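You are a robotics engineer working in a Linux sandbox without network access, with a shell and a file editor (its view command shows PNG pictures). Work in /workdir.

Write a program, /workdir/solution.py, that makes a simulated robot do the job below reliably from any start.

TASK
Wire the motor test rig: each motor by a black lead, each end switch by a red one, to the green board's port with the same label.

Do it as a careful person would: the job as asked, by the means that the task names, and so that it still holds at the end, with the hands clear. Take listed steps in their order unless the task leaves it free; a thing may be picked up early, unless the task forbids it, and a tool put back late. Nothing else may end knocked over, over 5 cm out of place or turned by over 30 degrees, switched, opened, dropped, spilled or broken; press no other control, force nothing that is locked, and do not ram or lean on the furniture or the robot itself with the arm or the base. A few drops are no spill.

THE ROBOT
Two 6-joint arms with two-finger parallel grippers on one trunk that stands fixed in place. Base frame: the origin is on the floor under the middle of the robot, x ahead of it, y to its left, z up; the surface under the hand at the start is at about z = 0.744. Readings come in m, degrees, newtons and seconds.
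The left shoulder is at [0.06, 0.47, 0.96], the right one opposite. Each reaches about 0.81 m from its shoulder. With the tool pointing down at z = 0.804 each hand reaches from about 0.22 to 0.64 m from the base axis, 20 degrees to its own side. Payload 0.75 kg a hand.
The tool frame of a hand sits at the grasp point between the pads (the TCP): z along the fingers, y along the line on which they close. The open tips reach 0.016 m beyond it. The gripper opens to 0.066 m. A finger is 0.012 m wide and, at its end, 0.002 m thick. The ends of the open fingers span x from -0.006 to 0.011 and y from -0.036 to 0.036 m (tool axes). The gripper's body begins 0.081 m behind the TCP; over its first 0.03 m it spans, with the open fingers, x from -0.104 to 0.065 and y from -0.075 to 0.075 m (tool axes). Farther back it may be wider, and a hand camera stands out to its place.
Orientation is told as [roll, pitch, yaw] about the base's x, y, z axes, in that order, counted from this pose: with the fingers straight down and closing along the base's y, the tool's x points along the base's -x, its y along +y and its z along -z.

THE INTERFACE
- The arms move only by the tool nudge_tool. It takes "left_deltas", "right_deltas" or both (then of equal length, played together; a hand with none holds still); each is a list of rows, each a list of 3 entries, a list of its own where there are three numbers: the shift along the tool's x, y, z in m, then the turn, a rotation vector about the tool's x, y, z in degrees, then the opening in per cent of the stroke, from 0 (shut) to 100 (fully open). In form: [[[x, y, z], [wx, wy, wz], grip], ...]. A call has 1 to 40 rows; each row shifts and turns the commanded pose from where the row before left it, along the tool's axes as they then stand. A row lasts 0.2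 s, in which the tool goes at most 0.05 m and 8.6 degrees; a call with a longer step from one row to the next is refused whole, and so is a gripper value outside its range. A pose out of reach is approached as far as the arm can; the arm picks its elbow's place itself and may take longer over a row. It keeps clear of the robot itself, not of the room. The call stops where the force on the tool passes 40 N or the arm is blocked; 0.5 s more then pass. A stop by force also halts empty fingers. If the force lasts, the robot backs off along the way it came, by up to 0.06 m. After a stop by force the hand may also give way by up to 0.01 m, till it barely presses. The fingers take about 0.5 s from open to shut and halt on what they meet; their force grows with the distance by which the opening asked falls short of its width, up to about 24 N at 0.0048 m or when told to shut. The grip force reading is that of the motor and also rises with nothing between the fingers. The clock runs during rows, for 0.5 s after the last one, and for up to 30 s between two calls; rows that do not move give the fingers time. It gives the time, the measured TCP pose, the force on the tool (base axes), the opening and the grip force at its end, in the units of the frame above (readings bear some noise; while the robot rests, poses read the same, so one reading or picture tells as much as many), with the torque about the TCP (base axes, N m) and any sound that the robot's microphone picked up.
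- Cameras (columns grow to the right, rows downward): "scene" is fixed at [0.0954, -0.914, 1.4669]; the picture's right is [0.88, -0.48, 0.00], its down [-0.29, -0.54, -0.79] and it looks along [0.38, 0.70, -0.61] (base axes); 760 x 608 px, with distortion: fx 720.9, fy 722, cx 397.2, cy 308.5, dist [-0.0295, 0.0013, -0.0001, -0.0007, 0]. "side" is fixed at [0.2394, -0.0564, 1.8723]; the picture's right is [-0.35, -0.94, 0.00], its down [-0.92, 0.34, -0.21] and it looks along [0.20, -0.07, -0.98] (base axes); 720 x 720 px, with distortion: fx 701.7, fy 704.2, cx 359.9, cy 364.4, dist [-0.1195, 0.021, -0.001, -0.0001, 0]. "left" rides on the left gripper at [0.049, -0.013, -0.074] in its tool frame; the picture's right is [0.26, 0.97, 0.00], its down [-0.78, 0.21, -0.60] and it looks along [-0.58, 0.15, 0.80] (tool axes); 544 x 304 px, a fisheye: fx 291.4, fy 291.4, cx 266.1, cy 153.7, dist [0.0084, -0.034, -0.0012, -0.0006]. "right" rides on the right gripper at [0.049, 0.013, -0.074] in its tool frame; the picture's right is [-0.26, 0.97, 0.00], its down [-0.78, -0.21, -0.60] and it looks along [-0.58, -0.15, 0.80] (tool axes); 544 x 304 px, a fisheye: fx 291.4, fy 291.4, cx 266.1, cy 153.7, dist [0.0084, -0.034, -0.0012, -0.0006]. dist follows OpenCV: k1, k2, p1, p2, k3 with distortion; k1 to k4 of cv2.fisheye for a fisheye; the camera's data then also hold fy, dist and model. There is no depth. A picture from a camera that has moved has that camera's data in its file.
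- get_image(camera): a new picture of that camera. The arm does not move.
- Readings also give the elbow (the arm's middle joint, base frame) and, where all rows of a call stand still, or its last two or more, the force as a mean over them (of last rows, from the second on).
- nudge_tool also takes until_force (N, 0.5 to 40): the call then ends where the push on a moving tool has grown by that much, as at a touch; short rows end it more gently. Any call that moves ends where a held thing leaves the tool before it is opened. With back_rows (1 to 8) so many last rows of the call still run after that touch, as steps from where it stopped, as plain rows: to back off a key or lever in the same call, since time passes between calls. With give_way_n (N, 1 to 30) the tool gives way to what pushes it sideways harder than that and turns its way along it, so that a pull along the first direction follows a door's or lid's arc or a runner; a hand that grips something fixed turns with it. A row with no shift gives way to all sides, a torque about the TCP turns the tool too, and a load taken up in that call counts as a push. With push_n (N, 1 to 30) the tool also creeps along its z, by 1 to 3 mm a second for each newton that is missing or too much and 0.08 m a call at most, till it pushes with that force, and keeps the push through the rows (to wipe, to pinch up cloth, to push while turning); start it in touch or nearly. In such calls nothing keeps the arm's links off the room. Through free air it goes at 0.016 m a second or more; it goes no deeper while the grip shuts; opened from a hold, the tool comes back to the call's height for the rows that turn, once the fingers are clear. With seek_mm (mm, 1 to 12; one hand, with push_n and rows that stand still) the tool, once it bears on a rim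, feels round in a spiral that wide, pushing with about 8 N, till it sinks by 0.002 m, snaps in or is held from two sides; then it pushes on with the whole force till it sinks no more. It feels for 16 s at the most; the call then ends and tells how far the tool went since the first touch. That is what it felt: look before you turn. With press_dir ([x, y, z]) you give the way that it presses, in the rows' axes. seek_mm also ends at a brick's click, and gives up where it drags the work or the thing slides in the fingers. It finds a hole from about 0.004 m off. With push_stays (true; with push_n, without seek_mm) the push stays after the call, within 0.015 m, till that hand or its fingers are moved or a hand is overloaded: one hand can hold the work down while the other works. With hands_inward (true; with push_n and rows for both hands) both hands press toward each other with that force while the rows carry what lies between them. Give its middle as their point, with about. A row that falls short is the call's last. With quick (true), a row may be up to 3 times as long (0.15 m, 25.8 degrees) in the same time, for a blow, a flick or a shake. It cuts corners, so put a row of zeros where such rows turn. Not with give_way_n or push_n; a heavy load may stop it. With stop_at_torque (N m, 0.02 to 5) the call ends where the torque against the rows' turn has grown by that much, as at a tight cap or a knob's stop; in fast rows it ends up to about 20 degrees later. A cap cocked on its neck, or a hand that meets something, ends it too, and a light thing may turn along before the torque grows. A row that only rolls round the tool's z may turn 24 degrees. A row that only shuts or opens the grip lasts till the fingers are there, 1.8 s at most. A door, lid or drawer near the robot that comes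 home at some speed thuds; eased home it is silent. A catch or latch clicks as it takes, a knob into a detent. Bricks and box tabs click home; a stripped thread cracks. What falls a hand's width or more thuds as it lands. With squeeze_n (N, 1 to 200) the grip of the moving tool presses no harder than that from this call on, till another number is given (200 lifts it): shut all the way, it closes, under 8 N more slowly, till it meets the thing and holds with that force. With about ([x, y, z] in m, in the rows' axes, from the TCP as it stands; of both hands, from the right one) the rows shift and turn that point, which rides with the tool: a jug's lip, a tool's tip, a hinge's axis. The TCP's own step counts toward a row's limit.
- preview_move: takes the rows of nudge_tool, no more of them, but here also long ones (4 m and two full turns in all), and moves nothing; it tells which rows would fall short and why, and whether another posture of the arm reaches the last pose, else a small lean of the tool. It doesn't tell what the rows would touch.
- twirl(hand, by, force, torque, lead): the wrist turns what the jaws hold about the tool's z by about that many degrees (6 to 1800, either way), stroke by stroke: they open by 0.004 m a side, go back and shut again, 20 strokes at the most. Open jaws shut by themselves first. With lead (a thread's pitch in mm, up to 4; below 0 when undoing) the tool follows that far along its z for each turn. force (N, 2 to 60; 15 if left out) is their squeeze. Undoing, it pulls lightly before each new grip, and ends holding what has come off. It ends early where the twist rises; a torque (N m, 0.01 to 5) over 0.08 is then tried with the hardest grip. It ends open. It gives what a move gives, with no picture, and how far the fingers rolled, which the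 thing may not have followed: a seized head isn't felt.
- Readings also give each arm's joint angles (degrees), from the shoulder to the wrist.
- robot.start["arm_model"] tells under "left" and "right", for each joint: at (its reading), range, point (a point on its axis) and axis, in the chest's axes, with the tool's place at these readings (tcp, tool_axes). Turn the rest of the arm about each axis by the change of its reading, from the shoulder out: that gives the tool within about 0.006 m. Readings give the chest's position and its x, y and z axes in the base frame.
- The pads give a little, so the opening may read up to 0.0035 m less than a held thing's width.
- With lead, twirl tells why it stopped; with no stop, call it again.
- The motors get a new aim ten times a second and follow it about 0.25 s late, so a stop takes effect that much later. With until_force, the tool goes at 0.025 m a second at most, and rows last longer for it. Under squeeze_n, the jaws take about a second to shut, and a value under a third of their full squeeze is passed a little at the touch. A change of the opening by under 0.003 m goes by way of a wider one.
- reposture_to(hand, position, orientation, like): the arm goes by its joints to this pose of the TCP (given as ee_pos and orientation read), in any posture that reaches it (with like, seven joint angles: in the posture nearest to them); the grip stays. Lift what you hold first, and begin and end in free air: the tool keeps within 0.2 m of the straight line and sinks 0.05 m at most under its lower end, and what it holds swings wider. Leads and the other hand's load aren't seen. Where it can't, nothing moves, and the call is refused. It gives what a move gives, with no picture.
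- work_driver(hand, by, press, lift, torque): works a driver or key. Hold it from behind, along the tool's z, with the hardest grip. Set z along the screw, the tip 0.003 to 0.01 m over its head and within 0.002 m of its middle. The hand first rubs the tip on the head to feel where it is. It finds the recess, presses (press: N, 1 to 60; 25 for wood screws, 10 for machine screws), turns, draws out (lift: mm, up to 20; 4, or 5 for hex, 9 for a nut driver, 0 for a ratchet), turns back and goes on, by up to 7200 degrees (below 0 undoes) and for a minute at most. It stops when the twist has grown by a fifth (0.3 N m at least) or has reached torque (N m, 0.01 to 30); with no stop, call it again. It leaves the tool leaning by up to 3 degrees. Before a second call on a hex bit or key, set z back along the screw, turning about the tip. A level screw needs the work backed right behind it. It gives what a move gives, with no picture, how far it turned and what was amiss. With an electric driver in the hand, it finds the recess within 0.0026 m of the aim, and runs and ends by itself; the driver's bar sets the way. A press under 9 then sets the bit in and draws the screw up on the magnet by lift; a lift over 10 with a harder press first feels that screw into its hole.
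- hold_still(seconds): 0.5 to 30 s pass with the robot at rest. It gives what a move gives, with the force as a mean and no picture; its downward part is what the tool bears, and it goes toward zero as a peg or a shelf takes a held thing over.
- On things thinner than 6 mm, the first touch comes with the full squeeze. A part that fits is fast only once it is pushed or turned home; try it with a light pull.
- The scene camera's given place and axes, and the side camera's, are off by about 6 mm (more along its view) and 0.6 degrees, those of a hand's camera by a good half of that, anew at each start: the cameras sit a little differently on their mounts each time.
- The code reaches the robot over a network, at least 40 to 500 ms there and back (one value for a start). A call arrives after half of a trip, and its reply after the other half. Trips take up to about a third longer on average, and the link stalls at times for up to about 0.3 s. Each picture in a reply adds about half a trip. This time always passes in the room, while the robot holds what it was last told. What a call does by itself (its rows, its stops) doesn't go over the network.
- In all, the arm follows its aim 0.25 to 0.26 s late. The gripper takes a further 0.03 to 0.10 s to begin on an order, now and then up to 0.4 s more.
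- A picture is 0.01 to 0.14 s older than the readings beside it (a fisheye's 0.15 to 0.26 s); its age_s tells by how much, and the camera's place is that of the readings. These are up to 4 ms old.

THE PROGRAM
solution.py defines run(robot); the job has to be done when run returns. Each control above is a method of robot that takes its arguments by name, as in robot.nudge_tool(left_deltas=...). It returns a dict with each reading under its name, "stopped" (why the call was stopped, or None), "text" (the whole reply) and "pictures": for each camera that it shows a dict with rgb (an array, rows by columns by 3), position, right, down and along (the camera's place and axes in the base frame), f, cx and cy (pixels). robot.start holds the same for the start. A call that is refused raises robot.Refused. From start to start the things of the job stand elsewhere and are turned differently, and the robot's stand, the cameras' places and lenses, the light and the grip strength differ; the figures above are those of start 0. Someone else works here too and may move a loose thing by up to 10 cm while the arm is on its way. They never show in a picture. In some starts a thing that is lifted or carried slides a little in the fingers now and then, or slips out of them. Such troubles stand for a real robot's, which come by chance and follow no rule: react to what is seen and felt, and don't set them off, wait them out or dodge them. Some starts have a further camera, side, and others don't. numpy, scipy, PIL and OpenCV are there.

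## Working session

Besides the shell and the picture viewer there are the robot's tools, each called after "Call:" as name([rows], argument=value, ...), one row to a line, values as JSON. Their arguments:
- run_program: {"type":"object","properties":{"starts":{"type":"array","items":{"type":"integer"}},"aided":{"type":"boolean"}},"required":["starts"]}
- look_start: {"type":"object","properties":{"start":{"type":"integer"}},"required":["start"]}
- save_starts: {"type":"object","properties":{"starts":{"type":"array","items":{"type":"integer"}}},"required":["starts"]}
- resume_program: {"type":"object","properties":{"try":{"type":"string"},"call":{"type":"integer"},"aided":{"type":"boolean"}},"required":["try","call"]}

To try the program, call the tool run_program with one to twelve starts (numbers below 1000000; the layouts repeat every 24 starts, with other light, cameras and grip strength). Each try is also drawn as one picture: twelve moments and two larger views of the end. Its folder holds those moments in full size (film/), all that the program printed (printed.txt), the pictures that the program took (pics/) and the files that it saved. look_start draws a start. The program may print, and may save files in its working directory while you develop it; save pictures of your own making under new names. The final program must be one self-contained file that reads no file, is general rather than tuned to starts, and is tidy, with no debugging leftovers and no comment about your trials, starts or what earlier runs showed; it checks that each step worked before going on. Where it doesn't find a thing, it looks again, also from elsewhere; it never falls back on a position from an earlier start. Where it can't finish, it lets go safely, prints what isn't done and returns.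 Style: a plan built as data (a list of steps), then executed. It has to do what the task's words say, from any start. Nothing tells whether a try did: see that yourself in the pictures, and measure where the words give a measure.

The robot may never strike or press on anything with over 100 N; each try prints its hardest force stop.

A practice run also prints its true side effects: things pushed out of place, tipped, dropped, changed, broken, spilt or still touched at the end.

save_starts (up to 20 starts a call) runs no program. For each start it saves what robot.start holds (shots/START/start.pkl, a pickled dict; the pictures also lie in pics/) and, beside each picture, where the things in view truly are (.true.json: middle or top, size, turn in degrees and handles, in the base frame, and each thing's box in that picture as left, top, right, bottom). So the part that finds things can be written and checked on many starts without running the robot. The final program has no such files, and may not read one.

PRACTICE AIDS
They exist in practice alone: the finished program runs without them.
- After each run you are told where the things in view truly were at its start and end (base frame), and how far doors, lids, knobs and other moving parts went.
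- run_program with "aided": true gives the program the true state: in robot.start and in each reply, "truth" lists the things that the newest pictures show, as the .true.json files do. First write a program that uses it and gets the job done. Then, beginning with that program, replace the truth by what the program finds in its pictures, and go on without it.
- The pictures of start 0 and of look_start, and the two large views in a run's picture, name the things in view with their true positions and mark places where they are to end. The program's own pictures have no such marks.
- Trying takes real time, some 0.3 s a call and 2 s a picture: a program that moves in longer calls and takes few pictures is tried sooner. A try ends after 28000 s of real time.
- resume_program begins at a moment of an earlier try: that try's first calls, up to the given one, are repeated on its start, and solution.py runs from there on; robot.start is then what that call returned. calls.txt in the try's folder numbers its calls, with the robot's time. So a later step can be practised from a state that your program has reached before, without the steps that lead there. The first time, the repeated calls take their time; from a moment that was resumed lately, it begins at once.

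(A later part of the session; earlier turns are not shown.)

```bash
cd /workdir; cat parts/p2_models.py; cat parts/p3_arm.py
```

```text
# ---------------------------------------------------------------- the rig
COLOURS = dict(wood=(190, 150, 90), board=(35, 90, 45), white=(215, 210, 195), red=(180, 50, 40), green=(60, 145, 65),
               blue=(55, 90, 155), yellow=(200, 150, 40), table=(115, 125, 130), dark=(40, 40, 40), grey=(120, 120, 115))
PLANK_Z, BOARD_Z = 0.009, 0.0168
BOARD_PORTS = [(-0.030, y, 0.0276) for y in (0.06, 0.02, -0.02, -0.06)] + [(0.0411, y, 0.0276) for y in (0.05, -0.05)]
PART_PORTS = [(-0.0191, y, 0.0618) for y in (0.285, 0.215, -0.215, -0.285)] + [(-0.025, y, 0.0258) for y in (0.142, -0.142)]
PORTS = np.array(BOARD_PORTS + PART_PORTS)
WIDE = np.array([1, 1, 1, 1, 0, 0] * 2, bool)
# From a port's mouth to the top edge against which a held plug is set upright: the port's own, or the heat sink's behind it.
BACKS = np.array([(0.0305, 0, -0.0022)] * 4 + [(0.0095, 0, 0)] * 8)
LABELS = np.array([(-0.053, y, BOARD_Z, 0.018, 0.030) for _, y, _ in BOARD_PORTS[:4]]
                  + [(0.0192, y, BOARD_Z, 0.018, 0.056) for _, y, _ in BOARD_PORTS[4:]]
                  + [(-0.057, y, PLANK_Z, 0.018, 0.04 if abs(y) > 0.2 else 0.06) for _, y, _ in PART_PORTS])
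LABEL_COLOURS = "red green blue yellow red green red blue green yellow green red".split()
# Boxes standing on the table: middle x, middle y, top z, size x, size y.
SOLIDS = np.array([(0, 0, PLANK_Z, 0.159, 0.659), (0, 0, BOARD_Z, 0.135, 0.19)]
                  + [(*p, 0.019, 0.022 if wide else 0.019) for p, wide in zip(PORTS, WIDE)]
                  + [(-0.007, y, 0.025, 0.015, 0.015) for _, y, _ in BOARD_PORTS[:4]]
                  + [box for _, y, _ in PART_PORTS[:4] for box in ((-0.009, y, 0.051, 0.044, 0.043), (0.014, y, 0.056, 0.004, 0.05), (0.027, y, 0.038, 0.024, 0.015))]
                  + [(0.009, y, 0.019, 0.02, 0.022) for _, y, _ in PART_PORTS[4:]])

def outline(x, y, z, a, b, inside, outside, counts):
    colour = unit(np.subtract(COLOURS[inside], COLOURS[outside]))
    corners = [np.array([x + i * a / 2, y + j * b / 2, z]) for i, j in ((1, 1), (-1, 1), (-1, -1), (1, -1))]
    return np.vstack([edge(corners[i], corners[(i + 1) % 4], out, colour, counts[i % 2])
                      for i, out in enumerate(((0, 1, 0), (-1, 0, 0), (0, -1, 0), (1, 0, 0)))])

def rig_edges():
    parts = [outline(0, 0, PLANK_Z, 0.1588, 0.6586, "wood", "table", (16, 70)), outline(0, 0, BOARD_Z, 0.135, 0.1898, "board", "wood", (16, 24))]
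    for i, (port, wide) in enumerate(zip(PORTS, WIDE)):
        parts.append(outline(*port, 0.019, 0.022 if wide else 0.019, "white", "grey", (5, 6)))
        parts.append(outline(*port, 0.0065, 0.0137 if wide else 0.0096, "dark", "white", (2, 4)))
        parts.append(outline(*LABELS[i], LABEL_COLOURS[i], "board" if i < 6 else "wood", (4, 8)))
    parts += [outline(-0.013, y, 0.011, 0.055, 0.038, "red", "wood", (10, 5)) for _, y, _ in PART_PORTS[4:]]
    return np.vstack(parts)

RIG_EDGES = rig_edges()

def unhidden(points, eye, solids=SOLIDS):
    half = np.column_stack([solids[:, 3:] / 2 - 5e-4, solids[:, 2] - 5e-4])
    middle = np.column_stack([solids[:, :2], np.zeros(len(solids))])
    d = (eye - points)[:, None] + 1e-12
    a, b = (middle - half - points[:, None]) / d, (middle + half - points[:, None]) / d
    return ~(np.maximum(a, b).min(-1) > np.maximum(np.minimum(a, b).max(-1), 0)).any(1)

def rig_heights():
    heights = np.zeros((200, 700))
    for x, y, z, a, b in SOLIDS[np.argsort(SOLIDS[:, 2])] * 1000:
        heights[round(x - a / 2) + 100:round(x + a / 2) + 100, round(y - b / 2) + 350:round(y + b / 2) + 350] = z / 1000
    return heights

HEIGHTS = rig_heights()

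def floor_height(points):
    """The height of the rig, or 0 for the table, under points in the rig's frame."""
    return HEIGHTS[np.clip(points[..., 0] * 1000 + 100, 0, 199).astype(int), np.clip(points[..., 1] * 1000 + 350, 0, 699).astype(int)]

def rig_model(eye):
    return RIG_EDGES[unhidden(RIG_EDGES[:, :3], eye)]

# ---------------------------------------------------------------- plugs
THICK, BODY, NOSE = 0.011, 0.0197, 0.0073
LEAD_RADIUS, ROUND = 0.0018, 0.001
WARM, DARKER = unit([1.0, 0.6, 0.25]), -unit([0.2, 1.0, 1.0])

class PlugShape:
    """A plug as it lies, flat or on its edge: origin at the shoulder, x up, y across, z along the nose.

    Wide plugs belong to the black leads. Called with an eye's place, it gives the edges seen from there."""
    def __init__(self, wide, on_edge):
        self.wide, self.on_edge = wide, on_edge
        sizes = np.array([(THICK, 0.017), (0.005, 0.012)] if wide else [(THICK, 0.013), (0.005, 0.0082)])
        (self.thick, self.width), self.nose_size = sizes[:, ::-1] if on_edge else sizes
        signs = np.array([(a, b, c) for a in (-1, 1) for b in (-1, 1) for c in (-1, 1)])
        self.half, self.middle = np.array([self.thick, self.width, BODY]) / 2, np.array([0, 0, -BODY / 2])
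        self.body = signs * (self.half - ROUND) + self.middle
        self.nose = np.vstack([np.column_stack([signs[::2, :2] * (self.nose_size / 2 - inset), np.full(4, z)])
                               for inset, z in ((0, 0), (0, NOSE - 0.0015), (0.001, NOSE))])
        self.points = np.vstack([self.body, self.nose])
        self.top = np.array([(self.thick / 2, y, z) for y in np.linspace(-0.4, 0.4, 4) * self.width for z in np.linspace(-0.018, -0.002, 5)])

    def __call__(self, eye):
        distance = np.linalg.norm(eye)
        step = 0.08 if distance > 0.2 else 0.025
        return self.edges(*unit(np.round(eye / distance / step)) * math.exp(round(math.log(distance) / (4 * step)) * 4 * step))

    @functools.cache
    def edges(self, *eye):
        eye = np.array(eye)
        ahead = unit(-eye)
        side = unit(cross(ahead, [0.3, 0.5, 0.8]))
        basis = np.column_stack([side, cross(ahead, side)]) * np.linalg.norm(eye)
        flat = lambda P: (P - eye) @ basis / ((P - eye) @ ahead)[..., None]
        body, nose = [V[cv2.convexHull((1000 * flat(V)).astype(np.float32), returnPoints=False)[:, 0]] for V in (self.body, self.nose)]

        def beyond(part, E):
            rim = flat(part)
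            normal = unit((np.roll(rim, -1, 0) - rim)[:, ::-1] * [1, -1])
            normal *= np.sign(np.sum(normal * (rim - rim.mean(0)), 1))[:, None]
            return E[np.sum((flat(E[:, :3])[:, None] - rim) * normal, 2).max(1) > 0.0004 + ROUND]

        out = []
        for own, other in ((body, nose), (nose, body)):
            lengths = np.linalg.norm(flat(own) - flat(np.roll(own, -1, 0)), axis=1)
            for a, b, length in zip(own, np.roll(own, -1, 0), lengths):
                if length > 0.0013:
                    outward = unit(cross(b - a, a - eye))
                    outward *= np.sign(outward @ (a - own.mean(0)))
                    colour, rim = WARM * (max(a[2], b[2]) > -BODY / 2), outward * ROUND * (own is body)
                    E = edge(a + rim, b + rim, outward, colour, int(length / 0.0012), 0.0)
                    out.append(beyond(other, E) if own is nose or eye[2] > 0 else E)
        facing = np.sign(eye - self.middle) * (np.abs(eye - self.middle) - self.half > 0.14 * np.linalg.norm(eye))
        for i, j, k in ((0, 1, 2), (0, 2, 1), (1, 2, 0)):
            if facing[i] and facing[j]:
                along = np.eye(3)[k] * self.half[k]
                corner = self.middle + (self.half - 0.3 * ROUND) * facing * (1 - np.eye(3)[k])
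                out.append(edge(corner - along, corner + along, np.eye(3)[i], np.zeros(3), int(self.half[k] / 0.0007), 0.08))
        root, near = np.array([0, 0, -BODY]), unit(eye * [1, 1, 0])
        for s in (1, -1):
            side = s * cross(near, UP)
            E = edge(root + side * LEAD_RADIUS, root + side * LEAD_RADIUS - 0.005 * UP, side, DARKER, 5)
            out.append(E if eye[2] < -BODY else beyond(body, E))
        if eye[2] < -BODY:
            out.append(edge(*(root + LEAD_RADIUS * (0.95 * near + s * 0.5 * side) for s in (1, -1)), near, DARKER, 8))
        return np.vstack(out)

SHAPES = {(wide, on_edge): PlugShape(wide, on_edge) for wide in (True, False) for on_edge in (False, True)}


def lying(heading):
    """Axes of a plug that lies flat with its nose along the heading (radians)."""
    nose = np.array([np.cos(heading), np.sin(heading), 0])
    return np.column_stack([UP, cross(nose, UP), nose])


def seek_plug(view, shape, guesses, shifts, covariance, reaches):
    """The best fit of a plug, begun from the most promising of these poses, each at its best shift."""
    found = []
    for pose in guesses:
        scores = edge_scores(view, shape, pose, shifts)
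        found.append((scores.max(), pose.shifted(shifts[scores.argmax()])))
    fits = [Fit([view], shape, pose, covariance, reaches, pose([0, 0, -0.01])) for _, pose in sorted(found, key=lambda f: -f[0])[:3]]
    return max(fits, key=lambda fit: fit.score)


def plug_in_hand(view, shape, guesses, slide):
    """Seeks the held plug round some guesses in the tool's frame, slid by up to so much."""
    view.blocked = view.rim
    steps = np.arange(-slide, slide + 1e-4, 0.0006)
    shifts = np.array([(x, 0, z) for x in steps for z in steps]) @ view.tool.R.T
    return seek_plug(view, shape, [view.tool @ guess for guess in guesses], shifts, spread([0.001, 0.0004, 0.001], [1.5, 4, 1.5], view.tool.R), (3, 2, 2))


def plug_at_rest(view, shape, guess, within):
    """Seeks a lying plug round a guess: as it was thought to lie, else rolled over or tilted."""
    shifts, middle = plane_grid(-within, within, -within, within, 0, 0.0009).reshape(-1, 3), guess([0, 0, -0.01])
    other, fits = SHAPES[shape.wide, not shape.on_edge], []
    for model, doubt in ((shape, 0), (other, 0.03)):
        guesses = [guess.turned(about(2, a), middle).shifted((model.thick - shape.thick) / 2 * UP) for a in np.arange(-1, 1.1, 0.5) * within * 1300]
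        fits.append((seek_plug(view, model, guesses, shifts, spread([0.0015, 0.002, 0.002], [6, 5, 5], guess.R), (6, 4, 3, 2, 2)), doubt))
        if fits[0][0].score > 0.8:
            break
    if max(fit.score for fit, _ in fits) < 0.65:
        guesses = [guess.turned(guess.R @ about(1, a) @ about(2, b) @ guess.R.T, middle).shifted(0.00015 * max(abs(a), abs(b)) * UP)
                   for a in (-35, -18, 0, 18, 35) for b in (-25, 0, 25)]
        fits += [(seek_plug(view, model, guesses, shifts, spread(0.003, 10), (8, 6, 4, 3, 2, 2)), 0.04) for model in (shape, other)]
    return max(fits, key=lambda entry: entry[0].score - entry[1])[0]
# ---------------------------------------------------------------- arms
SIDES = ("left", "right")
SHOULDERS = {"left": np.array([0.06, 0.47, 0.96]), "right": np.array([0.06, -0.47, 0.96])}
UPPER, FORE, HAND, LONGEST = 0.3059, 0.3, 0.2, 0.592
FLANGE = np.array([[0, 0, 1.0], [0, 1, 0], [-1, 0, 0]])
PINCH = np.array([0.004, 0.0, 0.016])
STROKE = 0.066

def joints_of(side, pose):
    w = pose.p - HAND * pose.R[:, 2] - SHOULDERS[side]
    d, azimuth = np.linalg.norm(w), np.degrees(np.arctan2(w[1], w[0]))
    rise = np.degrees(np.arcsin(w[2] / d))
    upper = rise + np.degrees(np.arccos(np.clip((UPPER ** 2 + d * d - FORE ** 2) / (2 * UPPER * d), -1, 1)))
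    fore = rise - np.degrees(np.arccos(np.clip((FORE ** 2 + d * d - UPPER ** 2) / (2 * FORE * d), -1, 1)))
    M = (about(2, azimuth) @ about(1, -fore)).T @ pose.R @ FLANGE.T
    wrist = np.degrees([np.arctan2(M[1, 0], -M[2, 0]), np.arccos(np.clip(M[0, 0], -1, 1)), np.arctan2(M[0, 1], M[0, 2])])
    return np.r_[azimuth, -upper, upper - fore, wrist]

def pose_of(side, q):
    A = about(2, q[0]) @ about(1, q[1])
    B = A @ about(1, q[2])
    R = B @ about(0, q[3]) @ about(1, q[4]) @ about(0, q[5]) @ FLANGE
    return Pose(R, SHOULDERS[side] + UPPER * A[:, 0] + FORE * B[:, 0] + HAND * R[:, 2])

def stretch(side, pose):
    return float(np.linalg.norm(pose.p - HAND * pose.R[:, 2] - SHOULDERS[side]))

def yaw_of(side, pose):
    """The hand's yaw, counted along the way that the wrist's range lets it turn from 0."""
    q = joints_of(side, pose)
    rough = q[0] - q[5] - q[3] * math.cos(math.radians(q[4]))
    return rough + wrapped(math.degrees(math.atan2(-pose.R[0, 1], pose.R[1, 1])) - rough)

def lags(q):
    """By how much the joints trail their aims after turning forwards and backwards; it grows with the weight they bear."""
    upper, fore = UPPER * math.cos(math.radians(q[1])), FORE * math.cos(math.radians(q[1] + q[2]))
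    hand = (about(1, q[1] + q[2]) @ about(0, q[3]) @ about(1, q[4]))[0, 0]
    levers = np.array([0, upper + 0.7 * fore + 0.05 * hand, fore + 0.08 * hand, 0, 0, 0])
    sag, friction = levers * [0, -2.9, -1.9, 0, 0, 0], levers * [0, 1.48, 1.15, 0, 0, 0] + [0.27, 0.14, 0.14, 0.15, 0.12, 0.2]
    return np.array([sag + friction, sag - friction])

def drawn_in(side, aim):
    """The aim, moved towards the shoulder where the arm would have to stretch too far."""
    wrist = aim.p - HAND * aim.R[:, 2] - SHOULDERS[side]
    return aim.shifted(-unit(wrist) * max(np.linalg.norm(wrist) - LONGEST, 0))

@functools.lru_cache(64)
def arm_errors(side, *e):
    base = Pose().turned(about(0, e[6]) @ about(1, e[7]), SHOULDERS[side]).shifted(e[8:11])
    return base, np.array(e[:6]), Pose().turned(turn(np.radians(e[11:])), PINCH)

def finger_edges(opening):
    y, dark = opening / 2, -unit([1, 1, 1])
    one = np.vstack([edge((-0.0006, y, 0.016), (-0.0188, y + 0.005, -0.034), (0, -1, 0), dark, 25, 0.02),
                     edge((-0.0006, y, 0.016), (0.0089, y, 0.016), (0, -1, 0), dark, 8),
                     edge((0.0089, y + 0.0033, 0.016), (0.0169, y + 0.0204, -0.024), (0.7, 0.7, 0), dark, 25, 0.02)])
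    return np.vstack([one, one * ([1, -1, 1] * 3 + [1, 1, 1])])

FINGER_PARTS = [np.array(part) / 1000 for part in (
    [(-0.6, 0, 16), (8.9, 0, 16), (8.9, 3.3, 16), (-0.6, 3.3, 16), (-24, 6.5, -48), (22, 6.5, -48), (22, 30, -48), (-24, 30, -48)],
    [(x, y, z) for x, z in ((22, -40), (29, -46), (30, -56), (10, -62)) for y in (5, 33)],
    [(x, y, z) for x in (-30, 20) for y in (7, 45) for z in (-55, -62)])]


class Calibration:
    """A Kalman filter over the rig's place and the errors of both arms, fed by pictures of the rig.

    Each arm has six joint offsets, a tilt and a shift of its base, and a turn of its hand."""
    ARM = np.r_[0.7, 0.8, 0.8, 2.2, 2.2, 2.5, 0.7, 0.7, 0.002, 0.002, 0.002, 0.3, 0.3, 0.3]
    SLOTS = {"left": slice(3, 17), "right": slice(17, 31)}

    def __init__(self, x, y, yaw):
        self.scale = np.r_[0.012, 0.012, 1.0, self.ARM, self.ARM]
        self.x, self.P = np.r_[x, y, yaw, np.zeros(28)], np.diag(self.scale ** 2)

    def rig(self, x=None):
        x = self.x if x is None else x
        return Pose(about(2, x[2]), (x[0], x[1], TABLE_Z))

    def true(self, side, read, x=None):
        base, offsets, hand = arm_errors(side, *(self.x if x is None else x)[self.SLOTS[side]])
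        return base @ pose_of(side, joints_of(side, read) + offsets) @ hand

    def joints(self, side, true):
        base, offsets, hand = arm_errors(side, *self.x[self.SLOTS[side]])
        return joints_of(side, base.inv @ true @ hand.inv) - offsets

    def reaches(self, side, pose, twist=75):
        """Whether the arm takes this pose with elbow and wrist bent and the forearm twisted by no more than so much."""
        if not 0.15 < stretch(side, pose) < 0.603:
            return False
        q = self.joints(side, pose)
        return q[2] > 27 and abs(q[3]) < twist and 11 < q[4] < 120 and abs(q[5]) < 166

    def observe(self, side, read, view, learn=True):
        """Fits the rig in a hand's picture; gives the fit, or None where the rig isn't made out."""
        rig, centre, J = self.rig(), view.tool(PINCH), np.zeros((6, len(self.x)))
        for i in np.r_[0:3, self.SLOTS[side]]:
            x = self.x + 0.01 * self.scale[i] * np.eye(len(self.x))[i]
            change = view.tool @ self.true(side, read, x).inv @ self.rig(x) @ rig.inv
            J[:, i] = np.r_[change(centre) - centre, rotvec(change.R)] / (0.01 * self.scale[i])
        S = J @ self.P @ J.T + spread(0.0008, 0.25)
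        unsure = np.sqrt(np.trace(S[:3, :3])) > 0.005
        guesses = [np.zeros(6)] + (list(np.random.default_rng(0).normal(size=(12, 6)) @ np.linalg.cholesky(S).T) if unsure else [])
        best = None
        for guess in guesses:
            fit = Fit([view], rig_model, rig, S, (20, 14, 10, 8, 5, 3, 2, 2) if unsure else (8, 6, 4, 3, 2, 2), centre, guess)
            best = fit if best is None or fit.count > best.count else best
            if best.share > 0.85:
                break
        if best.share < 0.55 or best.count < (150 if unsure else 25) or best.strain > 60:
            return None
        if learn:
            gain = self.P @ J.T @ np.linalg.inv(S)
            self.x, self.P = self.x + gain @ best.moved, self.P - gain @ (S - best.covariance) @ gain.T
        return best


class Arm:
    """One arm with its camera. Poses are true ones; only aim and read are in the motors' terms."""
    def __init__(self, robot, side, calibration):
        self.robot, self.side, self.calibration, self.heard = robot, side, calibration, ""
        self.note(robot.start)
        self.aim, self.adrift, self.hindrance, self.grip, self.slack = self.read, True, None, 100.0, np.zeros((2, 6))
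        s = 1 if side == "right" else -1
        u, _, v = np.linalg.svd(np.array([[-0.2553 * s, -0.777, -0.5755], [0.9669, -0.205 * s, -0.152 * s], [0, -0.595, 0.8036]]))
        self.told_mount = self.mount = Pose(u @ v, (0.049, 0.013 * s, -0.074))

    def note(self, reply):
        self.reply, self.heard = reply, self.heard + str(reply.get("heard") or "")
        R = Rotation.from_euler("xyz", reply[self.side + "_orientation"], degrees=True).as_matrix() @ DOWN
        self.read = Pose(R, reply[self.side + "_ee_pos"])
        self.opening, self.force = reply[self.side + "_opening"], np.array(reply[self.side + "_wrist_force"])

    @property
    def pose(self):
        return self.calibration.true(self.side, self.read)

    @property
    def goal(self):
        return self.calibration.true(self.side, self.aim)

    def look(self, learn=True):
        """A picture, placed by the rig where that shows."""
        view = View(self.robot.get_image(camera=self.side)["pictures"][self.side])
        self.read = view.pose @ self.told_mount.inv
        view.pose, view.fingers = self.mount, np.zeros(view.blocked.shape, np.uint8)
        for s in (1, -1):
            for part in FINGER_PARTS:
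                P = (part + [0, self.opening / 2, 0]) * [1, s, 1]
                P = np.vstack([(P[:, None] * k + P * (1 - k)).reshape(-1, 3) for k in (0.25, 0.5)])
                cv2.fillConvexPoly(view.fingers, cv2.convexHull(np.round(view.project(P)).astype(np.int32)), 1)
        view.blocked = np.maximum(view.rim, cv2.dilate(view.fingers, np.ones((5, 5))))
        view.tool = self.pose
        view.pose = view.tool @ self.mount
        view.rig = self.calibration.observe(self.side, self.read, view, learn)
        if view.rig:
            view.tool = self.calibration.rig() @ view.rig.pose.inv @ view.tool
            view.pose = view.tool @ self.mount
        return view

    def find_mount(self, picture):
        """Finds the camera's place on the hand from the open fingers."""
        view, edges = View(picture), finger_edges(self.opening)
        view.pose = self.told_mount
        fit = Fit([view], lambda eye: edges, Pose(), spread(0.003, 0.25), (20, 20, 14, 10, 8, 5, 3, 2, 2), view.pose.p)
        if fit.share > 0.75:
            self.mount = fit.pose.inv @ view.pose
        return fit

    def send(self, aims, **options):
        """Plays one row for each aim; tells whether the arm has followed them."""
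        for i in range(0, len(aims), 40):
            poses = [self.aim] + aims[i:i + 40]
            steps = [a.inv @ b for a, b in zip(poses, poses[1:])]
            rows = [[s.p.round(7).tolist(), np.degrees(rotvec(s.R)).round(5).tolist(), self.grip] for s in steps]
            self.note(self.robot.nudge_tool(**{self.side + "_deltas": rows}, **options))
            short = "out of reach" in self.reply["text"] or np.linalg.norm(poses[-1].p - self.read.p) > 0.07
            self.aim, self.hindrance = poses[-1], self.reply["stopped"] or short and "the arm falls short"
            if self.hindrance or "push_n" in options:
                self.aim, self.adrift = self.read, True
                return not self.hindrance
        return True

    def aim_for(self, q):
        return pose_of(self.side, q + lags(q).mean(0))

    def anchor(self):
        """After a push or a stop the motors' aim is unknown: sets it anew, in free air."""
        for _ in range(4):
            if not self.adrift:
                return
            aim = drawn_in(self.side, self.aim_for(joints_of(self.side, self.read)))
            try:
                self.note(self.robot.reposture_to(
                    hand=self.side, position=aim.p.tolist(), like=self.reply[self.side + "_joint angles"],
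                    orientation=Rotation.from_matrix(aim.R @ DOWN).as_euler("xyz", degrees=True).tolist()))
                self.aim, self.adrift = aim, False
            except self.robot.Refused:
                self.shift(0.02 * UP + 0.01 * unit(SHOULDERS[self.side] - self.read.p))

    def between(self, a, b, count):
        """Poses from a to b along a straight line, the wrist rolling within its range."""
        shares = np.arange(1, count + 1) / count
        poses = [Pose(a.R @ turn(s * rotvec(a.R.T @ b.R)), a.p + s * (b.p - a.p)) for s in shares]
        first, last = joints_of(self.side, a)[5], joints_of(self.side, b)[5]
        if abs(last - first) > 60:
            swing = unit(cross(a.R[:, 2], b.R[:, 2])) * np.radians(angle(a.R[:, 2], b.R[:, 2]))
            for i, s in enumerate(shares):
                pose = Pose(turn(s * swing) @ a.R, poses[i].p)
                poses[i] = Pose(pose.R @ about(2, first + s * (last - first) - joints_of(self.side, pose)[5]), pose.p)
        return poses

    def path(self, aims, step, sweep, rest=0):
        """The rows' aims from the first of these through the others, none longer or turning farther than so much."""
        path = aims[:1]
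        for aim in aims[1:]:
            aim = drawn_in(self.side, aim)
            count = max(1, int(np.ceil(np.linalg.norm(aim.p - path[-1].p) / step)))
            while True:
                poses = [drawn_in(self.side, pose) for pose in self.between(path[-1], aim, count)]
                steps = [a.inv @ b for a, b in zip(path[-1:] + poses, poses)]
                excess = max(max(np.degrees(np.linalg.norm(rotvec(s.R))) / sweep, np.linalg.norm(s.p) / 0.048) for s in steps)
                if excess <= 1 or count > 120:
                    break
                count = max(count + 1, int(count * excess))
            path += poses
        return path[1:] + path[-1:] * rest

    def drive(self, aims, step=0.04, sweep=8.0, rest=0, gap=None, **options):
        if gap is not None:
            self.grip = float(np.clip(100 * gap / STROKE, 0, 100))
        return self.send(self.path([self.aim] + aims, step, sweep, rest), **options)

    def go(self, *goals, **options):
        return self.drive([self.aim_for(self.calibration.joints(self.side, goal)) for goal in goals], **options)

    def shift(self, *shifts, **options):
        """Moves the aim by these steps in the base's axes."""
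        return self.drive([self.aim.shifted(s) for s in np.cumsum(shifts, 0)], **options)

    def settle(self, goal, within=0.0015, tries=4, point=PINCH, step=0.012):
        """Brings the hand to the goal, aiming each joint past it by its friction."""
        want = self.calibration.joints(self.side, goal)
        for _ in range(tries):
            now, slack = joints_of(self.side, self.read), lags(want) + self.slack
            way = np.where(np.abs(want - now) > 0.09, np.sign(want - now), 0)
            lead = np.where(way == 0, slack.mean(0), np.where(way > 0, *slack))
            aim = np.where(way == 0, now, want) + lead
            taut = self.path([self.aim, pose_of(self.side, now + lead)], 0.02, 6)
            if not self.send(taut + self.path([taut[-1], pose_of(self.side, aim)], step, 4, rest=1)):
                return False
            reached = joints_of(self.side, self.read)
            stuck = (reached - now) * way < 0.05
            for row, sign in enumerate((1, -1)):
                self.slack[row] += (way == sign) * np.where(stuck, 0.15 * sign, 0.4 * (aim - reached - slack[row]))
            self.slack = np.clip(self.slack, -0.45, 0.45)
            if np.all(np.abs(self.pose(point) - goal(point)) < within):
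                break
        self.slack *= 0.7
        return True
```

```bash
cd /workdir; cat dev.py; cat stats.py; cat parts/p6_room.py
```

```text
"""dev harness: logs to log.txt, pictures with fits, state pickles for resume"""
import sys,time,pickle,os,traceback,functools
import numpy as np, cv2, core
from core import *
np.set_printoptions(precision=1,suppress=True,linewidth=220)
LOG=None; ST=dict(n=0,last=None,fits=[],depth=0,t=0,truth=None,t0=time.time())
def log(*a):
    global LOG
    if LOG is None: LOG=open('log.txt','w',buffering=1)
    print(*a,file=LOG)
def fmt(x):
    if isinstance(x,Pose): n=x.R[:,2]; return f'P{x.p*1000}b{np.degrees(np.arctan2(n[0],n[2])):.0f}'
    if isinstance(x,Plug):
        n=x.pose.R[:,2]; return f"{'B' if x.wide else 'r'}{'e'*x.shape.on_edge}{CAL[0].rig().inv(x.middle)*1000}h{np.degrees(np.arctan2(n[1],n[0])):.0f}"
    if isinstance(x,Arm): return x.side
    if isinstance(x,Dock): return 'edge' if abs(x.mouth.R[0,0])<0.5 else 'flat'
    if isinstance(x,(tuple,list)): return '('+','.join(fmt(y) for y in x)+')'
    if isinstance(x,float): return f'{x:.3g}'
    if isinstance(x,np.ndarray): return str(x*1000) if x.size==3 else 'arr'
    if isinstance(x,Grasp): return f'G{"s" if x.straight else "m"}{x.swing}t{x.twist}c{x.cost:.1f}'
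    return str(x)
CAL=[None]; FILM=[1]; LIMIT=[4200]
class Spy:
    def __init__(s,robot): s.robot=robot; s.start=robot.start; s.Refused=robot.Refused
    def __getattr__(s,name):
        if name.startswith('__'): raise AttributeError(name)
        def f(**k):
            if time.time()-ST['t0']>LIMIT[0] and name!='get_image': raise RuntimeError('watchdog')
            r=getattr(s.robot,name)(**k); ST['n']+=1; ST['truth']=r.get('truth') or ST['truth']; ST['t']=r.get('t',ST['t'])
            if r.get('heard') or r.get('stopped'): log(f"  ! #{ST['n']} {name} heard={r.get('heard')} stopped={str(r.get('stopped')).replace('it sank and bears again, or is held from two sides; the commanded pose is now t','sank').replace('stopped in ','')[:70]}",*[v for a,v in r.items() if 'went since' in a and 'stopped' not in a])
            if name=='nudge_tool' and ('short' in r['text'] or 'reach' in r['text']): log('  TEXT',[l for l in r['text'].split('\n') if 'short' in l or 'reach' in l])
            if name in('nudge_tool','reposture_to'):
                h=k.get('hand') or ('left' if 'left_deltas' in k else 'right')
                log(f"    #{ST['n']}",name[:3],h[0],len(k.get(h+'_deltas',[])),{a:b for a,b in k.items() if a in('push_n','squeeze_n','seek_mm')} or '',r[h+'_ee_pos'],r[h+'_orientation'],'F',r[h+'_wrist_force'],'op',r[h+'_opening'],'q',r[h+'_joint angles'][4:],'t',r['t'])
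            return r
        return f
def flush():
    if ST['last']:
        n,v=ST['last']; cv2.imwrite(f'p{n:03d}.png',v.rgb[...,::-1]); im=cv2.resize(v.rgb,None,fx=2,fy=2,interpolation=cv2.INTER_CUBIC)
        for f in ST['fits']:
            for u,g,sh in zip(f.u,f.good,f.shown):
                if sh: cv2.circle(im,tuple(int(x) for x in np.round((u+.5)*2-.5)),1,(0,255,255) if g else (255,0,255),-1)
        if ST['fits']: cv2.imwrite(f'd{n:03d}.jpg',im[...,::-1])
        pickle.dump(slim(v),open(f'p{n:03d}.pkl','wb'))
    ST['last']=None; ST['fits']=[]
def slim(v): return dict(pose=v.pose,tool=v.tool,f=v.f,c=v.c,k=v.k,fingers=np.packbits(v.fingers),rig=CAL[0].rig(),truth=ST['truth'],n=v.n)
def loadview(d,n):
    s=pickle.load(open(f'{d}/p{n:03d}.pkl','rb')); rgb=cv2.imread(f'{d}/p{n:03d}.png')[...,::-1].copy(); R=s['pose'].R
    v=View(dict(rgb=rgb,right=R[:,0],down=R[:,1],along=R[:,2],position=s['pose'].p,f=s['f'][0],fy=s['f'][1],cx=s['c'][0],cy=s['c'][1],dist=s['k'][:4],model='fisheye'))
    v.tool=s['tool']; v.fingers=np.unpackbits(s['fingers']).reshape(rgb.shape[:2]); v.blocked=np.maximum(v.rim,cv2.dilate(v.fingers,np.ones((5,5)))); v.rigpose=s['rig']; v.truth=s['truth']; v.n=n
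    return v
def truth_near(p):
    c=[t for t in ST['truth'] or [] if 'plug' in t['name']]
    if not c: return ''
    t=min(c,key=lambda t:np.linalg.norm(np.array(t['centre'])-p)); return f"TRUE d{(np.array(t['centre'])-p)*1000} yaw {t['yaw']} tilt {t['tilt']}"
def held_truth(arm):
    h=ST['job'].hold
    if not h or h.arm is not arm or not ST['truth']: return ()
    P=arm.pose@h.pose; return truth_near(P([0,0,(NOSE-BODY)/2])),f'mine tilt {angle(P.R[:,2],-UP):.0f}'
def ortho(S,step=0.001,x0=-0.1,x1=0.34,y0=-0.56,y1=0.56):
    g=plane_grid(x0,x1,y0,y1,0.004,step); P=S.rig(g); im=np.zeros(g.shape,np.float32); best=np.full(g.shape[:2],9.)
    for v in S.views:
        u=v.project(P); d=np.where(v.shows(u),np.linalg.norm(P-v.pose.p,axis=-1),9); m=d<best; im[m]=v.sample(u,v.rgb.astype(np.float32))[m]; best=np.minimum(best,d)
    im=np.ascontiguousarray(im[::-1,::-1].astype(np.uint8))
    def px(Q):
        q=S.rig.inv(Q); return np.round(np.stack([(y1-q[...,1])/step,(x1-q[...,0])/step],-1)).astype(np.int32)
    for k,p in enumerate(S.plugs):
        c=(0,255,255) if p.wide else (255,255,0)
        cv2.line(im,tuple(px(p.middle)),tuple(px(p.pose([0,0,0.02]))),(0,0,255),1); cv2.putText(im,f'{k} {p.score:.2f}',tuple(px(p.middle)+[-20,-12]),0,0.4,c,1)
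        for q in p.lead: cv2.circle(im,tuple(px(q)),1,tuple(int(x) for x in np.random.default_rng(min(k,S.plugs.index(p.mate)) if p.mate in S.plugs else k+50).integers(80,255,3)),-1)
    return im
def hook():
    def wrap(owner,name,after):
        f=getattr(owner,name)
        @functools.wraps(f)
        def g(*a,**k):
            r=f(*a,**k); after(r,*a); return r
        setattr(owner,name,g)
    def looked(v,arm,*a):
        flush(); v.n=ST['n']; ST['last']=(ST['n'],v)
        log(f"    #{ST['n']} look {arm.side[0]}",v.rig and f'{v.rig.count} {v.rig.share:.2f} s{v.rig.strain:.0f} {v.rig.moved[:3]*1000}','pinch',CAL[0].rig().inv(v.tool(PINCH))*1000,*held_truth(arm))
    wrap(Arm,'look',looked)
    def inhand(f,v,shape,guess,*a):
        guess=ST['job'].hold.pose
        ST['fits'].append(f); h=v.tool.inv@f.pose; log(f"   held#{v.n} b{np.degrees(np.arctan2(h.R[0,2],h.R[2,2])):.0f} pinch{h.inv(PINCH)[::2]*1000} sc {f.score:.2f}",'EDGE'*shape.on_edge,f"(guess b{np.degrees(np.arctan2(guess.R[0,2],guess.R[2,2])):.0f} {guess.inv(PINCH)[::2]*1000})")
    wrap(core,'plug_in_hand',inhand)
    def atrest(f,v,shape,guess,*a):
        ST['fits'].append(f); log(f'   rest#{v.n} {fmt(Plug(f.pose,f.model))} tilt{f.pose.R[2,1:]*57.3} moved{(f.pose.p-guess.p)*1000} sc {f.score:.2f}')
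    wrap(core,'plug_at_rest',atrest)
    def surveyed(S,job,port):
        log(f"   survey s{ST['n']:03d} views {len(S.views)} plugs {len(S.plugs)} mated {sum(p.mate is not None for p in S.plugs)} wall {S.wall:.3f} minscore {min([p.score for p in S.plugs],default=0):.2f} norig {sum(v.rig is None for v in S.views)}",[(p.tether,fmt(p)) for p in S.plugs if p.tether is not None]); cv2.imwrite(f"s{ST['n']:03d}.jpg",ortho(S)[...,::-1])
        pickle.dump(dict(views=[v.n for v in S.views],plugs=[(p.pose,p.wide) for p in S.plugs]),open(f"s{ST['n']:03d}.pkl",'wb'))
    wrap(Job,'survey',surveyed)
    def settled(r,arm,goal,*a):
        log('     err',(arm.pose(PINCH)-goal(PINCH))*1000,'goal',CAL[0].rig().inv(goal(PINCH))*1000)
    wrap(Arm,'settle',settled)
    def went(r,arm,*goals):
        if FILM[0] and len(goals)>14 and ST.get('film') and ST['job'].hold and goals[-1].p[2]>1.05:
            ST['film']=0; cv2.imwrite(f"h{ST['n']:03d}.jpg",arm.robot.get_image(camera='scene')['pictures']['scene']['rgb'][...,::-1])
    wrap(Arm,'go',went)
    wrap(core,'break_in',lambda r,v,lead,c: log(f'   break#{v.n} at{CAL[0].rig().inv(c)[:2]*1000} from{CAL[0].rig().inv(lead[0])[:2]*1000} {r:.2f}'))
    wrap(core,'slot_lightness',lambda r,v,rig,port: r is not None and r<0.75 and log(f'   slot#{v.n} {port} {r:.2f}'))
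    ml=core.match_labels
    def labels(views,rig):
        r=ml(views,rig); log('   hues',len(views),np.array([np.degrees(np.angle(label_hue(views,rig,l))) for l in LABELS]),r)
        return r or (len(views)>3 and [(10,5),(11,4),(6,0),(7,2),(8,1),(9,3)])
    core.match_labels=labels
    for name in 'advance choose pick grip set_upright press_home plug_in lay_out swing_round read_labels check_ports draw_out overlap'.split():
        def make(name,f):
            def g(self,*a):
                if name=='advance':
                    pickle.dump({k:v for k,v in self.__dict__.items() if k not in('robot','arms')}|dict(arms={s:{k:v for k,v in x.__dict__.items() if k!='robot'} for s,x in self.arms.items()}),open(f"st{ST['n']:03d}.pkl",'wb'))
                if name not in('choose','overlap','grip'): log(f"> #{ST['n']} {name}{fmt(a[:1] if name=='plug_in' else a)}",f"t={ST['t']:.0f} real={time.time()-ST['t0']:.0f} filled={sorted(self.filled)}" if name=='advance' else '')
                if name=='lay_out': ST['film']=1
                try: r=f(self,*a)
                except Trouble as e:
                    log(f"< #{ST['n']} {name} TROUBLE {e}"); ST['troubles']=ST.get('troubles',0)+(name=='advance')
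                    if ST['troubles']>=ST.get('most',99): raise RuntimeError('too many troubles')
                    raise
                if name=='overlap': r and log(f"   overlap {fmt(a[1:])} {r:.2f}")
                elif r is not None: log(f"< {name} {fmt(r)}")
                if name=='lay_out': log('   lane',self.laid and self.rig.inv(self.laid[-1][[0,-1]])[:,:2].ravel()*1000)
                if name=='set_upright': h=self.hold; log(f'   upright b{swing_of(h.pose):.0f}')
                if name=='grip': h=self.hold; log('   grasp',h.arm.side,f'swing{swing_of(h.pose):.0f} tw{a[3]} roll{np.degrees(h.taken.R[2,1]):.0f}','op',h.arm.opening)
                if name=='check_ports': log('   filled',sorted(self.filled))
                if name=='read_labels': log('   links',self.links)
                return r
            return g
        if hasattr(Job,name): setattr(Job,name,make(name,getattr(Job,name)))
def start(robot,state=None):
    hook(); r=Spy(robot)
    if state:
        r.start=robot.hold_still(seconds=0.5); ST['n']=int(state[-7:-4])+1
    job=Job(r)
    if state:
        d=pickle.load(open(state,'rb'))
        for s,x in d.pop('arms').items(): job.arms[s].__dict__.update(x)
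        job.__dict__.update(d)
    CAL[0]=job.calibration; ST['job']=job
    return job
def finish(job):
    flush()
    for c in ('scene','side'):
        try: cv2.imwrite(f'end_{c}.jpg',job.robot.get_image(camera=c)['pictures'][c]['rgb'][...,::-1])
        except Exception: pass
    print('filled',len(job.filled),f"t={ST['t']:.0f} real={time.time()-ST['t0']:.0f} cpu={time.process_time():.0f}")
def play(robot,state=None,goes=26,most=99,plan=None):
    ST['most']=most
    import threading; t=threading.Timer(LIMIT[0]+200,lambda: os._exit(3)); t.daemon=True; t.start()
    job=start(robot,state); job.goes_left=goes; core.print=log
    try:
        if not state: job.execute(PREPARATION)
        job.wanted=[]; job.execute(plan or wiring_plan(job.links))
    except Exception: log(traceback.format_exc()); print(traceback.format_exc()[-300:])
    finish(job)
import re,sys,glob,os
TR=os.environ.get('TR')
for d in sys.argv[1:]:
  for f in sorted(glob.glob(f'runs/{d}*/log.txt')):
    L=open(f).read().split('\n'); print('==',f)
    cur=''
    def pl(s):
        m=re.search(r'(\w+)\[(.*?)\]h(-?\d+)',s); v=[float(x) for x in m[2].split()]; return f'{m[1]}{v[0]:.0f},{v[1]:.0f}'+(f',z{v[2]:.0f}' if v[2]>8 else '')+f'h{m[3]}'
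    for l in L:
        if l.startswith('> ') and 'advance(' in l:
            if cur: print(cur)
            m=re.search(r'#(\d+) advance\((\d+)',l); cur=f'#{m[1]} P{m[2]}:'
        elif l.startswith('   survey'):
            m=re.search(r'(s\d+) views (\d+) plugs (\d+) mated (\d+)',l); cur+=f' {m[1]} v{m[2]} n{m[3]}/{m[4]}'
        elif l.startswith('< choose'):
            cur+=('' if l.endswith('None)') else ' TOP')
        elif l.startswith('> ') and 'pick(' in l:
            cur+=' pick '+pl(l)+l.split(',')[-1].split(')')[0]
        elif l.startswith('   grasp'): cur+=' '+l.split()[1][0].upper()+l.split()[2][5:]
        elif l.startswith('   held#'):
            m=re.search(r'b(-?\d+) pinch\[(.*?)\] sc (\S+)',l); v=[float(x) for x in m[2].split()]; cur+=f' {m[1]}/{-v[1]:.0f}/{m[3][2:]}'
        elif l.startswith('> ') and 'set_upright(' in l: cur+=' UP'+l.split(',')[1].split(')')[0]+'e'*('edge' in l)
        elif 'TRUE' in l and 'look' in l and TR: cur+=(' T'+l.split(' tilt ')[1].split()[0]+'/'+l.split()[-1])*(max(abs(float(x)) for x in re.findall(r'-?[\d.]+',l.split('TRUE d')[1].split('yaw')[0]))<20)
        elif l.startswith('   overlap'): cur+=' ov'+l.split()[-1]
        elif l.startswith('   lane'): cur+=' LAY'+','.join(str(round(float(x))) for x in re.findall(r'-?[\d.]+',l))
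        elif l.startswith('  TEXT'): cur+=' SHORT'
        elif l.startswith('> ') and 'swing_round(' in l: cur+=' SWING'
        elif l.startswith('> ') and 'draw_out(' in l: cur+=' DRAW'
        elif l.startswith('   filled'): cur+=' CHECK'+l.split('filled')[1].replace(' ','')
        elif l.startswith('  !'):
            m=re.search(r'#(\d+) \S+ heard=(.*) stopped=(.*)',l); w=re.search(r'\[(.*)\]',m[3])
            cur+=' '+(m[2].upper()+'#'+m[1] if m[2] not in('None','snap') else 'snap' if m[2]=='snap' else 'MISS' if w else 'STOP#'+m[1]+':'+m[3][:40])+(str([round(float(x)*1000) for x in w[1].split(',')]).replace(' ','') if w else '')
        elif 'TROUBLE' in l and ('advance' in l): cur+=' !'+l.split('TROUBLE')[1]
    print(cur)
# ---------------------------------------------------------------- room for the hands
HAND_BOXES = [(-0.104, -0.03, 0.033, -0.16, -0.081), (-0.035, 0.03, 0.075, -0.111, -0.081),
              (0.03, 0.065, 0.026, -0.111, -0.06), (-0.04, 0.04, 0.04, -0.24, -0.111)]
HAND_POINTS = np.array([(x, y, z) for x0, x1, half, z0, z1 in HAND_BOXES for z in np.linspace(z0, z1, 9 if x0 > 0 else 2)
                        for x in np.linspace(x0, x1, 5) for y in np.linspace(-half, half, int(half / 0.009) + 1)])
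FINGER_POINTS = np.vstack([FINGER_PARTS[0][:4] * (1 - s) + FINGER_PARTS[0][4:] * s for s in (0, 0.05, 0.1, 0.17, 0.25, 0.35, 0.5, 0.7, 1)]
                          + FINGER_PARTS[1:])
PLATFORM_X, PLATFORM_Z = 0.175, 0.83


def finger_points(gap):
    one = FINGER_POINTS + [0, gap / 2, 0]
    return np.vstack([one, one * [1, -1, 1]])


def spans(link, y, margin):
    """Whether the lead between these two ports passes that y of the rig."""
    ys = PORTS[list(link), 1]
    return (y > ys.min() - margin) & (y < ys.max() + margin)


def dome(link, grid):
    """The heights within which the lead between two ports stands, whichever way it leans."""
    a, b = PORTS[list(link)] + BODY * UP
    share = (grid - a)[..., :2] @ (b - a)[:2] / np.sum((b - a)[:2] ** 2)
    chord = a + share[..., None] * (b - a)
    inside = 0.08 ** 2 * (1 - ((share - 0.5) / 0.6) ** 2) - np.sum((grid - chord)[..., :2] ** 2, -1)
    return np.where(inside > 0, chord[..., 2] + np.sqrt(np.abs(inside)), 0)


class Grasp:
    """A way to take a plug. A straight one holds it fit for plugging in; any other serves to move it."""
    def __init__(self, lean, twist, roll, spare, straight, back_to_front=False):
        self.swing, self.twist, self.spare, self.straight = 90 + lean, twist, spare, straight
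        self.R = lying(0).T @ about(0, roll) @ tool(twist + (0 if back_to_front else 180), lean)
        self.pinch = np.array([-0.0015, 0, -0.014 + lean * 0.00005 if straight else -0.0105])
        self.cost = abs(roll) / 8 + (0.014 - spare) * 150 + (abs(lean + 27) / 14 + abs(twist) / 7 if straight else abs(lean) / 40 + abs(twist) / 20)

    def pose(self, plug):
        return plug.pose @ Pose(self.R, self.pinch - self.R @ PINCH)

    def gap(self, plug):
        return SHAPES[plug.wide, False].width + self.spare + 0.02 * abs(math.sin(math.radians(self.twist)))


STRAIGHT_GRASPS = sorted((Grasp(lean, twist, roll, spare, True) for lean in (-35, -31, -27, -22, -16, -9, -2) for twist in (-20, -10, 0, 10, 20)
                          for roll in (-14, -7, 0, 7, 14) for spare in (0.014, 0.008)), key=lambda grasp: grasp.cost)
PLAIN_GRASPS = [Grasp(lean, 0, roll, 0.014, True) for lean, roll in ((-27, 0), (-27, 10), (-27, -10), (-12, 0), (-12, 10), (-12, -10))]
MOVING_GRASPS = sorted((Grasp(lean, twist, roll, spare, False, back) for lean in (-33, -20, 0, 20, 36) for twist in (-48, -35, -20, 0, 20, 35, 48)
                        for roll in (-28, -14, 0, 14, 28) for spare in (0.014, 0.008) for back in (False, True)), key=lambda grasp: grasp.cost)


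class Room:
    """What the hands must keep clear of: the wall, the rig with its wiring, and the loose leads."""
    CELL, CORNER = 0.002, np.array([-0.16, -0.44])

    def __init__(self, calibration, wall, filled=(), arches=(), plugs=()):
        self.rig, self.reaches, self.wall, self.plugs = calibration.rig(), calibration.reaches, wall, plugs
        self.pluggers = {}
        grid = plane_grid(self.CORNER[0], -self.CORNER[0], self.CORNER[1], -self.CORNER[1], 0, self.CELL)
        hard, soft = floor_height(grid).astype(np.float32), np.zeros(grid.shape[:2], np.float32)
        for port in filled:
            x, y = np.moveaxis(np.abs(grid[..., :2] - PORTS[port, :2]), -1, 0)
            hard[(x < 0.007) & (y < 0.01)] = PORTS[port, 2] + BODY + 0.006
            soft = np.maximum(soft, ((x < 0.11) & (y < 0.14) & (grid[..., 0] > -0.07)) * np.float32(PORTS[port, 2] + 0.07))
        self.wiring = np.max([np.zeros_like(soft)] + [dome(link, grid) for link in arches], 0).astype(np.float32)
        grow = lambda heights, cells: cv2.dilate(heights, cv2.getStructuringElement(cv2.MORPH_ELLIPSE, (2 * cells + 1,) * 2))
        self.near, self.far = grow(hard, 1), np.maximum(grow(hard, 4), THICK)
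        self.aloft = np.maximum(grow(np.maximum(np.maximum(hard, self.wiring) + 0.01, soft), 9), 0.022)

    def clearance(self, points, heights):
        """The least height of the points above a map."""
        P = self.rig.inv(points)
        i, j = np.clip((P[:, :2] - self.CORNER) / self.CELL + 0.5, 0, np.array(heights.shape) - 1).astype(int).T
        return float(np.min(P[:, 2] - heights[i, j]))

    def off_wall(self, pose):
        return self.wall - self.rig.inv(pose(np.vstack([HAND_POINTS, finger_points(0.04)])))[:, 0].max()

    def fits(self, pose):
        points = pose(HAND_POINTS)
        return (self.off_wall(pose) > 0.007 and self.clearance(points, self.far) > 0.004
                and not np.any((points[:, 0] < PLATFORM_X + 0.005) & (points[:, 2] < PLATFORM_Z + 0.005)))

    def takes(self, side, pose):
        return self.reaches(side, pose) and self.fits(pose) and self.clearance(pose(HAND_POINTS), self.wiring) > -0.01

    def loose_points(self, but=None):
        """Points on the tops of the loose plugs and of their leads."""
        plugs = [plug for plug in self.plugs if plug is not but]
        leads = [plug.lead for plug in plugs if but is None or plug is not but.mate]
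        leads = [lead[:-1] + s * np.diff(lead, axis=0) + LEAD_RADIUS * UP for lead in leads for s in (0, 0.33, 0.67)]
        return [np.vstack([np.zeros((0, 3))] + part) for part in ([plug.pose(np.vstack([plug.shape.top, plug.shape.nose])) for plug in plugs], leads)]

    @staticmethod
    def crowding(pose, gap, loose):
        """The cost of what lies under or between the fingers."""
        cost = 0.0
        for points, price in zip(loose, (7, 4)):
            x, y, z = pose.inv(points).T
            depth = PINCH[2] - z
            outside = np.max([-depth, -0.0006 - 0.36 * depth - x, x - 0.0089 - 0.2 * depth, np.abs(y) - gap / 2 - 0.0033 - 0.43 * depth], 0)
            cost += price * np.clip(1 - outside.min(initial=1) / 0.005, 0, 1.5)
        return cost

    def grasp_pose(self, side, plug, grasp):
        """The hand's pose for that grasp, or None where it has no room or is out of reach."""
        pose = grasp.pose(plug)
        if not self.reaches(side, pose):
            return None
        lift = max(0.0005 - self.clearance(pose(finger_points(grasp.gap(plug))), self.near), 0)
        pose = pose.shifted(lift * UP)
        return pose if lift < (0.0035 if grasp.straight else 0.0055) and self.fits(pose) else None

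    def best_grasp(self, side, plug, grasps, yaw=None):
        """The cheapest of the grasps, with the hand's yaw near the given one: its cost, the side and the grasp."""
        best, loose = (np.inf, None, None), self.loose_points(plug)
        for grasp in grasps if np.linalg.norm(plug.middle - SHOULDERS[side]) < 0.8 else ():
            pose = grasp.cost < best[0] and self.grasp_pose(side, plug, grasp)
            if pose and (yaw is None or abs(yaw_of(side, pose) - yaw) < 180):
                cost = grasp.cost + self.crowding(pose, grasp.gap(plug), loose) + 200 * max(0.015 - self.off_wall(pose), 0)
                cost += 400 * (pose.p[2] - grasp.pose(plug).p[2]) + 40 * max(stretch(side, pose) - 0.565, 0)
                cost += 60 * max(-self.clearance(pose(HAND_POINTS), self.wiring), 0)
                best = cheapest([best, (cost, side, grasp)])
        return best

    def viewpoints(self, arm, point, distance):
        """Poses from which the arm's camera sees a point between its open fingers, each with its cost."""
        ray, roll = unit(np.array([-0.012, 0, 0.02]) - arm.mount.p), joints_of(arm.side, arm.read)[5]
        for yaw, lean in itertools.product(range(-180, 180, 30), (-30, -20, -10, 0, 10, 20)):
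            R = tool(yaw, lean)
            pose = Pose(R, point - R @ (arm.mount.p + distance * ray))
            back = 1.2 * max(-self.clearance(pose(finger_points(STROKE)), self.aloft), 0)
            pose = pose.shifted(-back * R @ ray)
            if self.reaches(arm.side, pose) and self.fits(pose) and self.off_wall(pose) > 0.02:
                yield angle(R @ ray, -UP) / 10 + abs(joints_of(arm.side, pose)[5] - roll) / 90 + back / 0.02, pose

    def way(self, arm, goal, load):
        """Poses that lead straight up, over all that stands between, and straight down to the goal."""
        start = arm.goal
        roll = abs(joints_of(arm.side, start)[5] - joints_of(arm.side, goal)[5])
        count = int(max(np.linalg.norm(goal.p - start.p) / 0.025, roll / 7.5, angle(start.R[:, 2], goal.R[:, 2]) / 7.5)) + 1
        poses = [start] + arm.between(start, goal, count)
        points = np.vstack([HAND_POINTS, finger_points(arm.opening), load])
        for i, pose in enumerate(poses):
            margin = min(0.025, self.off_wall(start) + 0.01 * i, self.off_wall(goal) + 0.01 * (count - i))
            poses[i] = pose.shifted(self.rig.R[:, 0] * min(self.off_wall(pose) - margin, 0))
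        heights = [pose.p[2] + max(-self.clearance(pose(points), self.aloft), 0) for pose in poses]
        for i, pose in enumerate(poses):
            pose = pose.shifted((max(h - 0.012 * max(abs(i - j) - 1, 0) for j, h in enumerate(heights)) - pose.p[2]) * UP)
            for _ in range(12):
                q = joints_of(arm.side, pose)
                inward = unit((SHOULDERS[arm.side] - pose.p + HAND * pose.R[:, 2]) * [1, 1, 0])
                pose = pose.shifted(max(stretch(arm.side, pose) - LONGEST, 0) * inward + 0.008 * UP * (q[4] < 12 or abs(q[3]) > 75))
            poses[i] = pose
        return poses + [goal]

    def eased(self, side, pose, most):
        """The pose, tilted about the pinch by up to so much till the wrist is within reach and the hand off the wall."""
        for _ in range(int(most / 3)):
            if self.off_wall(pose) < 0.02:
                outward = self.rig.R[:, 0]
            elif stretch(side, pose) > 0.578:
                outward = pose.p - SHOULDERS[side]
            else:
                break
            tilted = pose.turned(turn(math.radians(3) * unit(cross(pose.R[:, 2], outward))), pose(PINCH))
            if joints_of(side, tilted)[4] < min(joints_of(side, pose)[4], 35):
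                break
            pose = tilted
        return pose.shifted(self.rig.R[:, 0] * min(self.off_wall(pose) - 0.01, 0))

    def arc(self, side, low, tail, span, spin=0.0, count=16):
        """Poses that peel a lead of this span off the table, from a low pose till it hangs above its other end."""
        poses, rise = [], TABLE_Z + span - 0.015 - low(PINCH)[2]
        for t in np.linspace(0, np.pi / 2, count + 1)[1:]:
            up, along = math.sin(t) ** 1.2, 1 - math.cos(t) ** 1.2
            pose = low.turned(about(2, spin * up ** 2), low(PINCH)).shifted(along * (tail - low(PINCH)) * [1, 1, 0] + up * rise * UP)
            poses += [pose] + [pose.shifted(0.06 * UP)] * (len(poses) == count - 1)
        return [self.eased(side, pose, 170 * (pose(PINCH)[2] - TABLE_Z)) for pose in poses]
```

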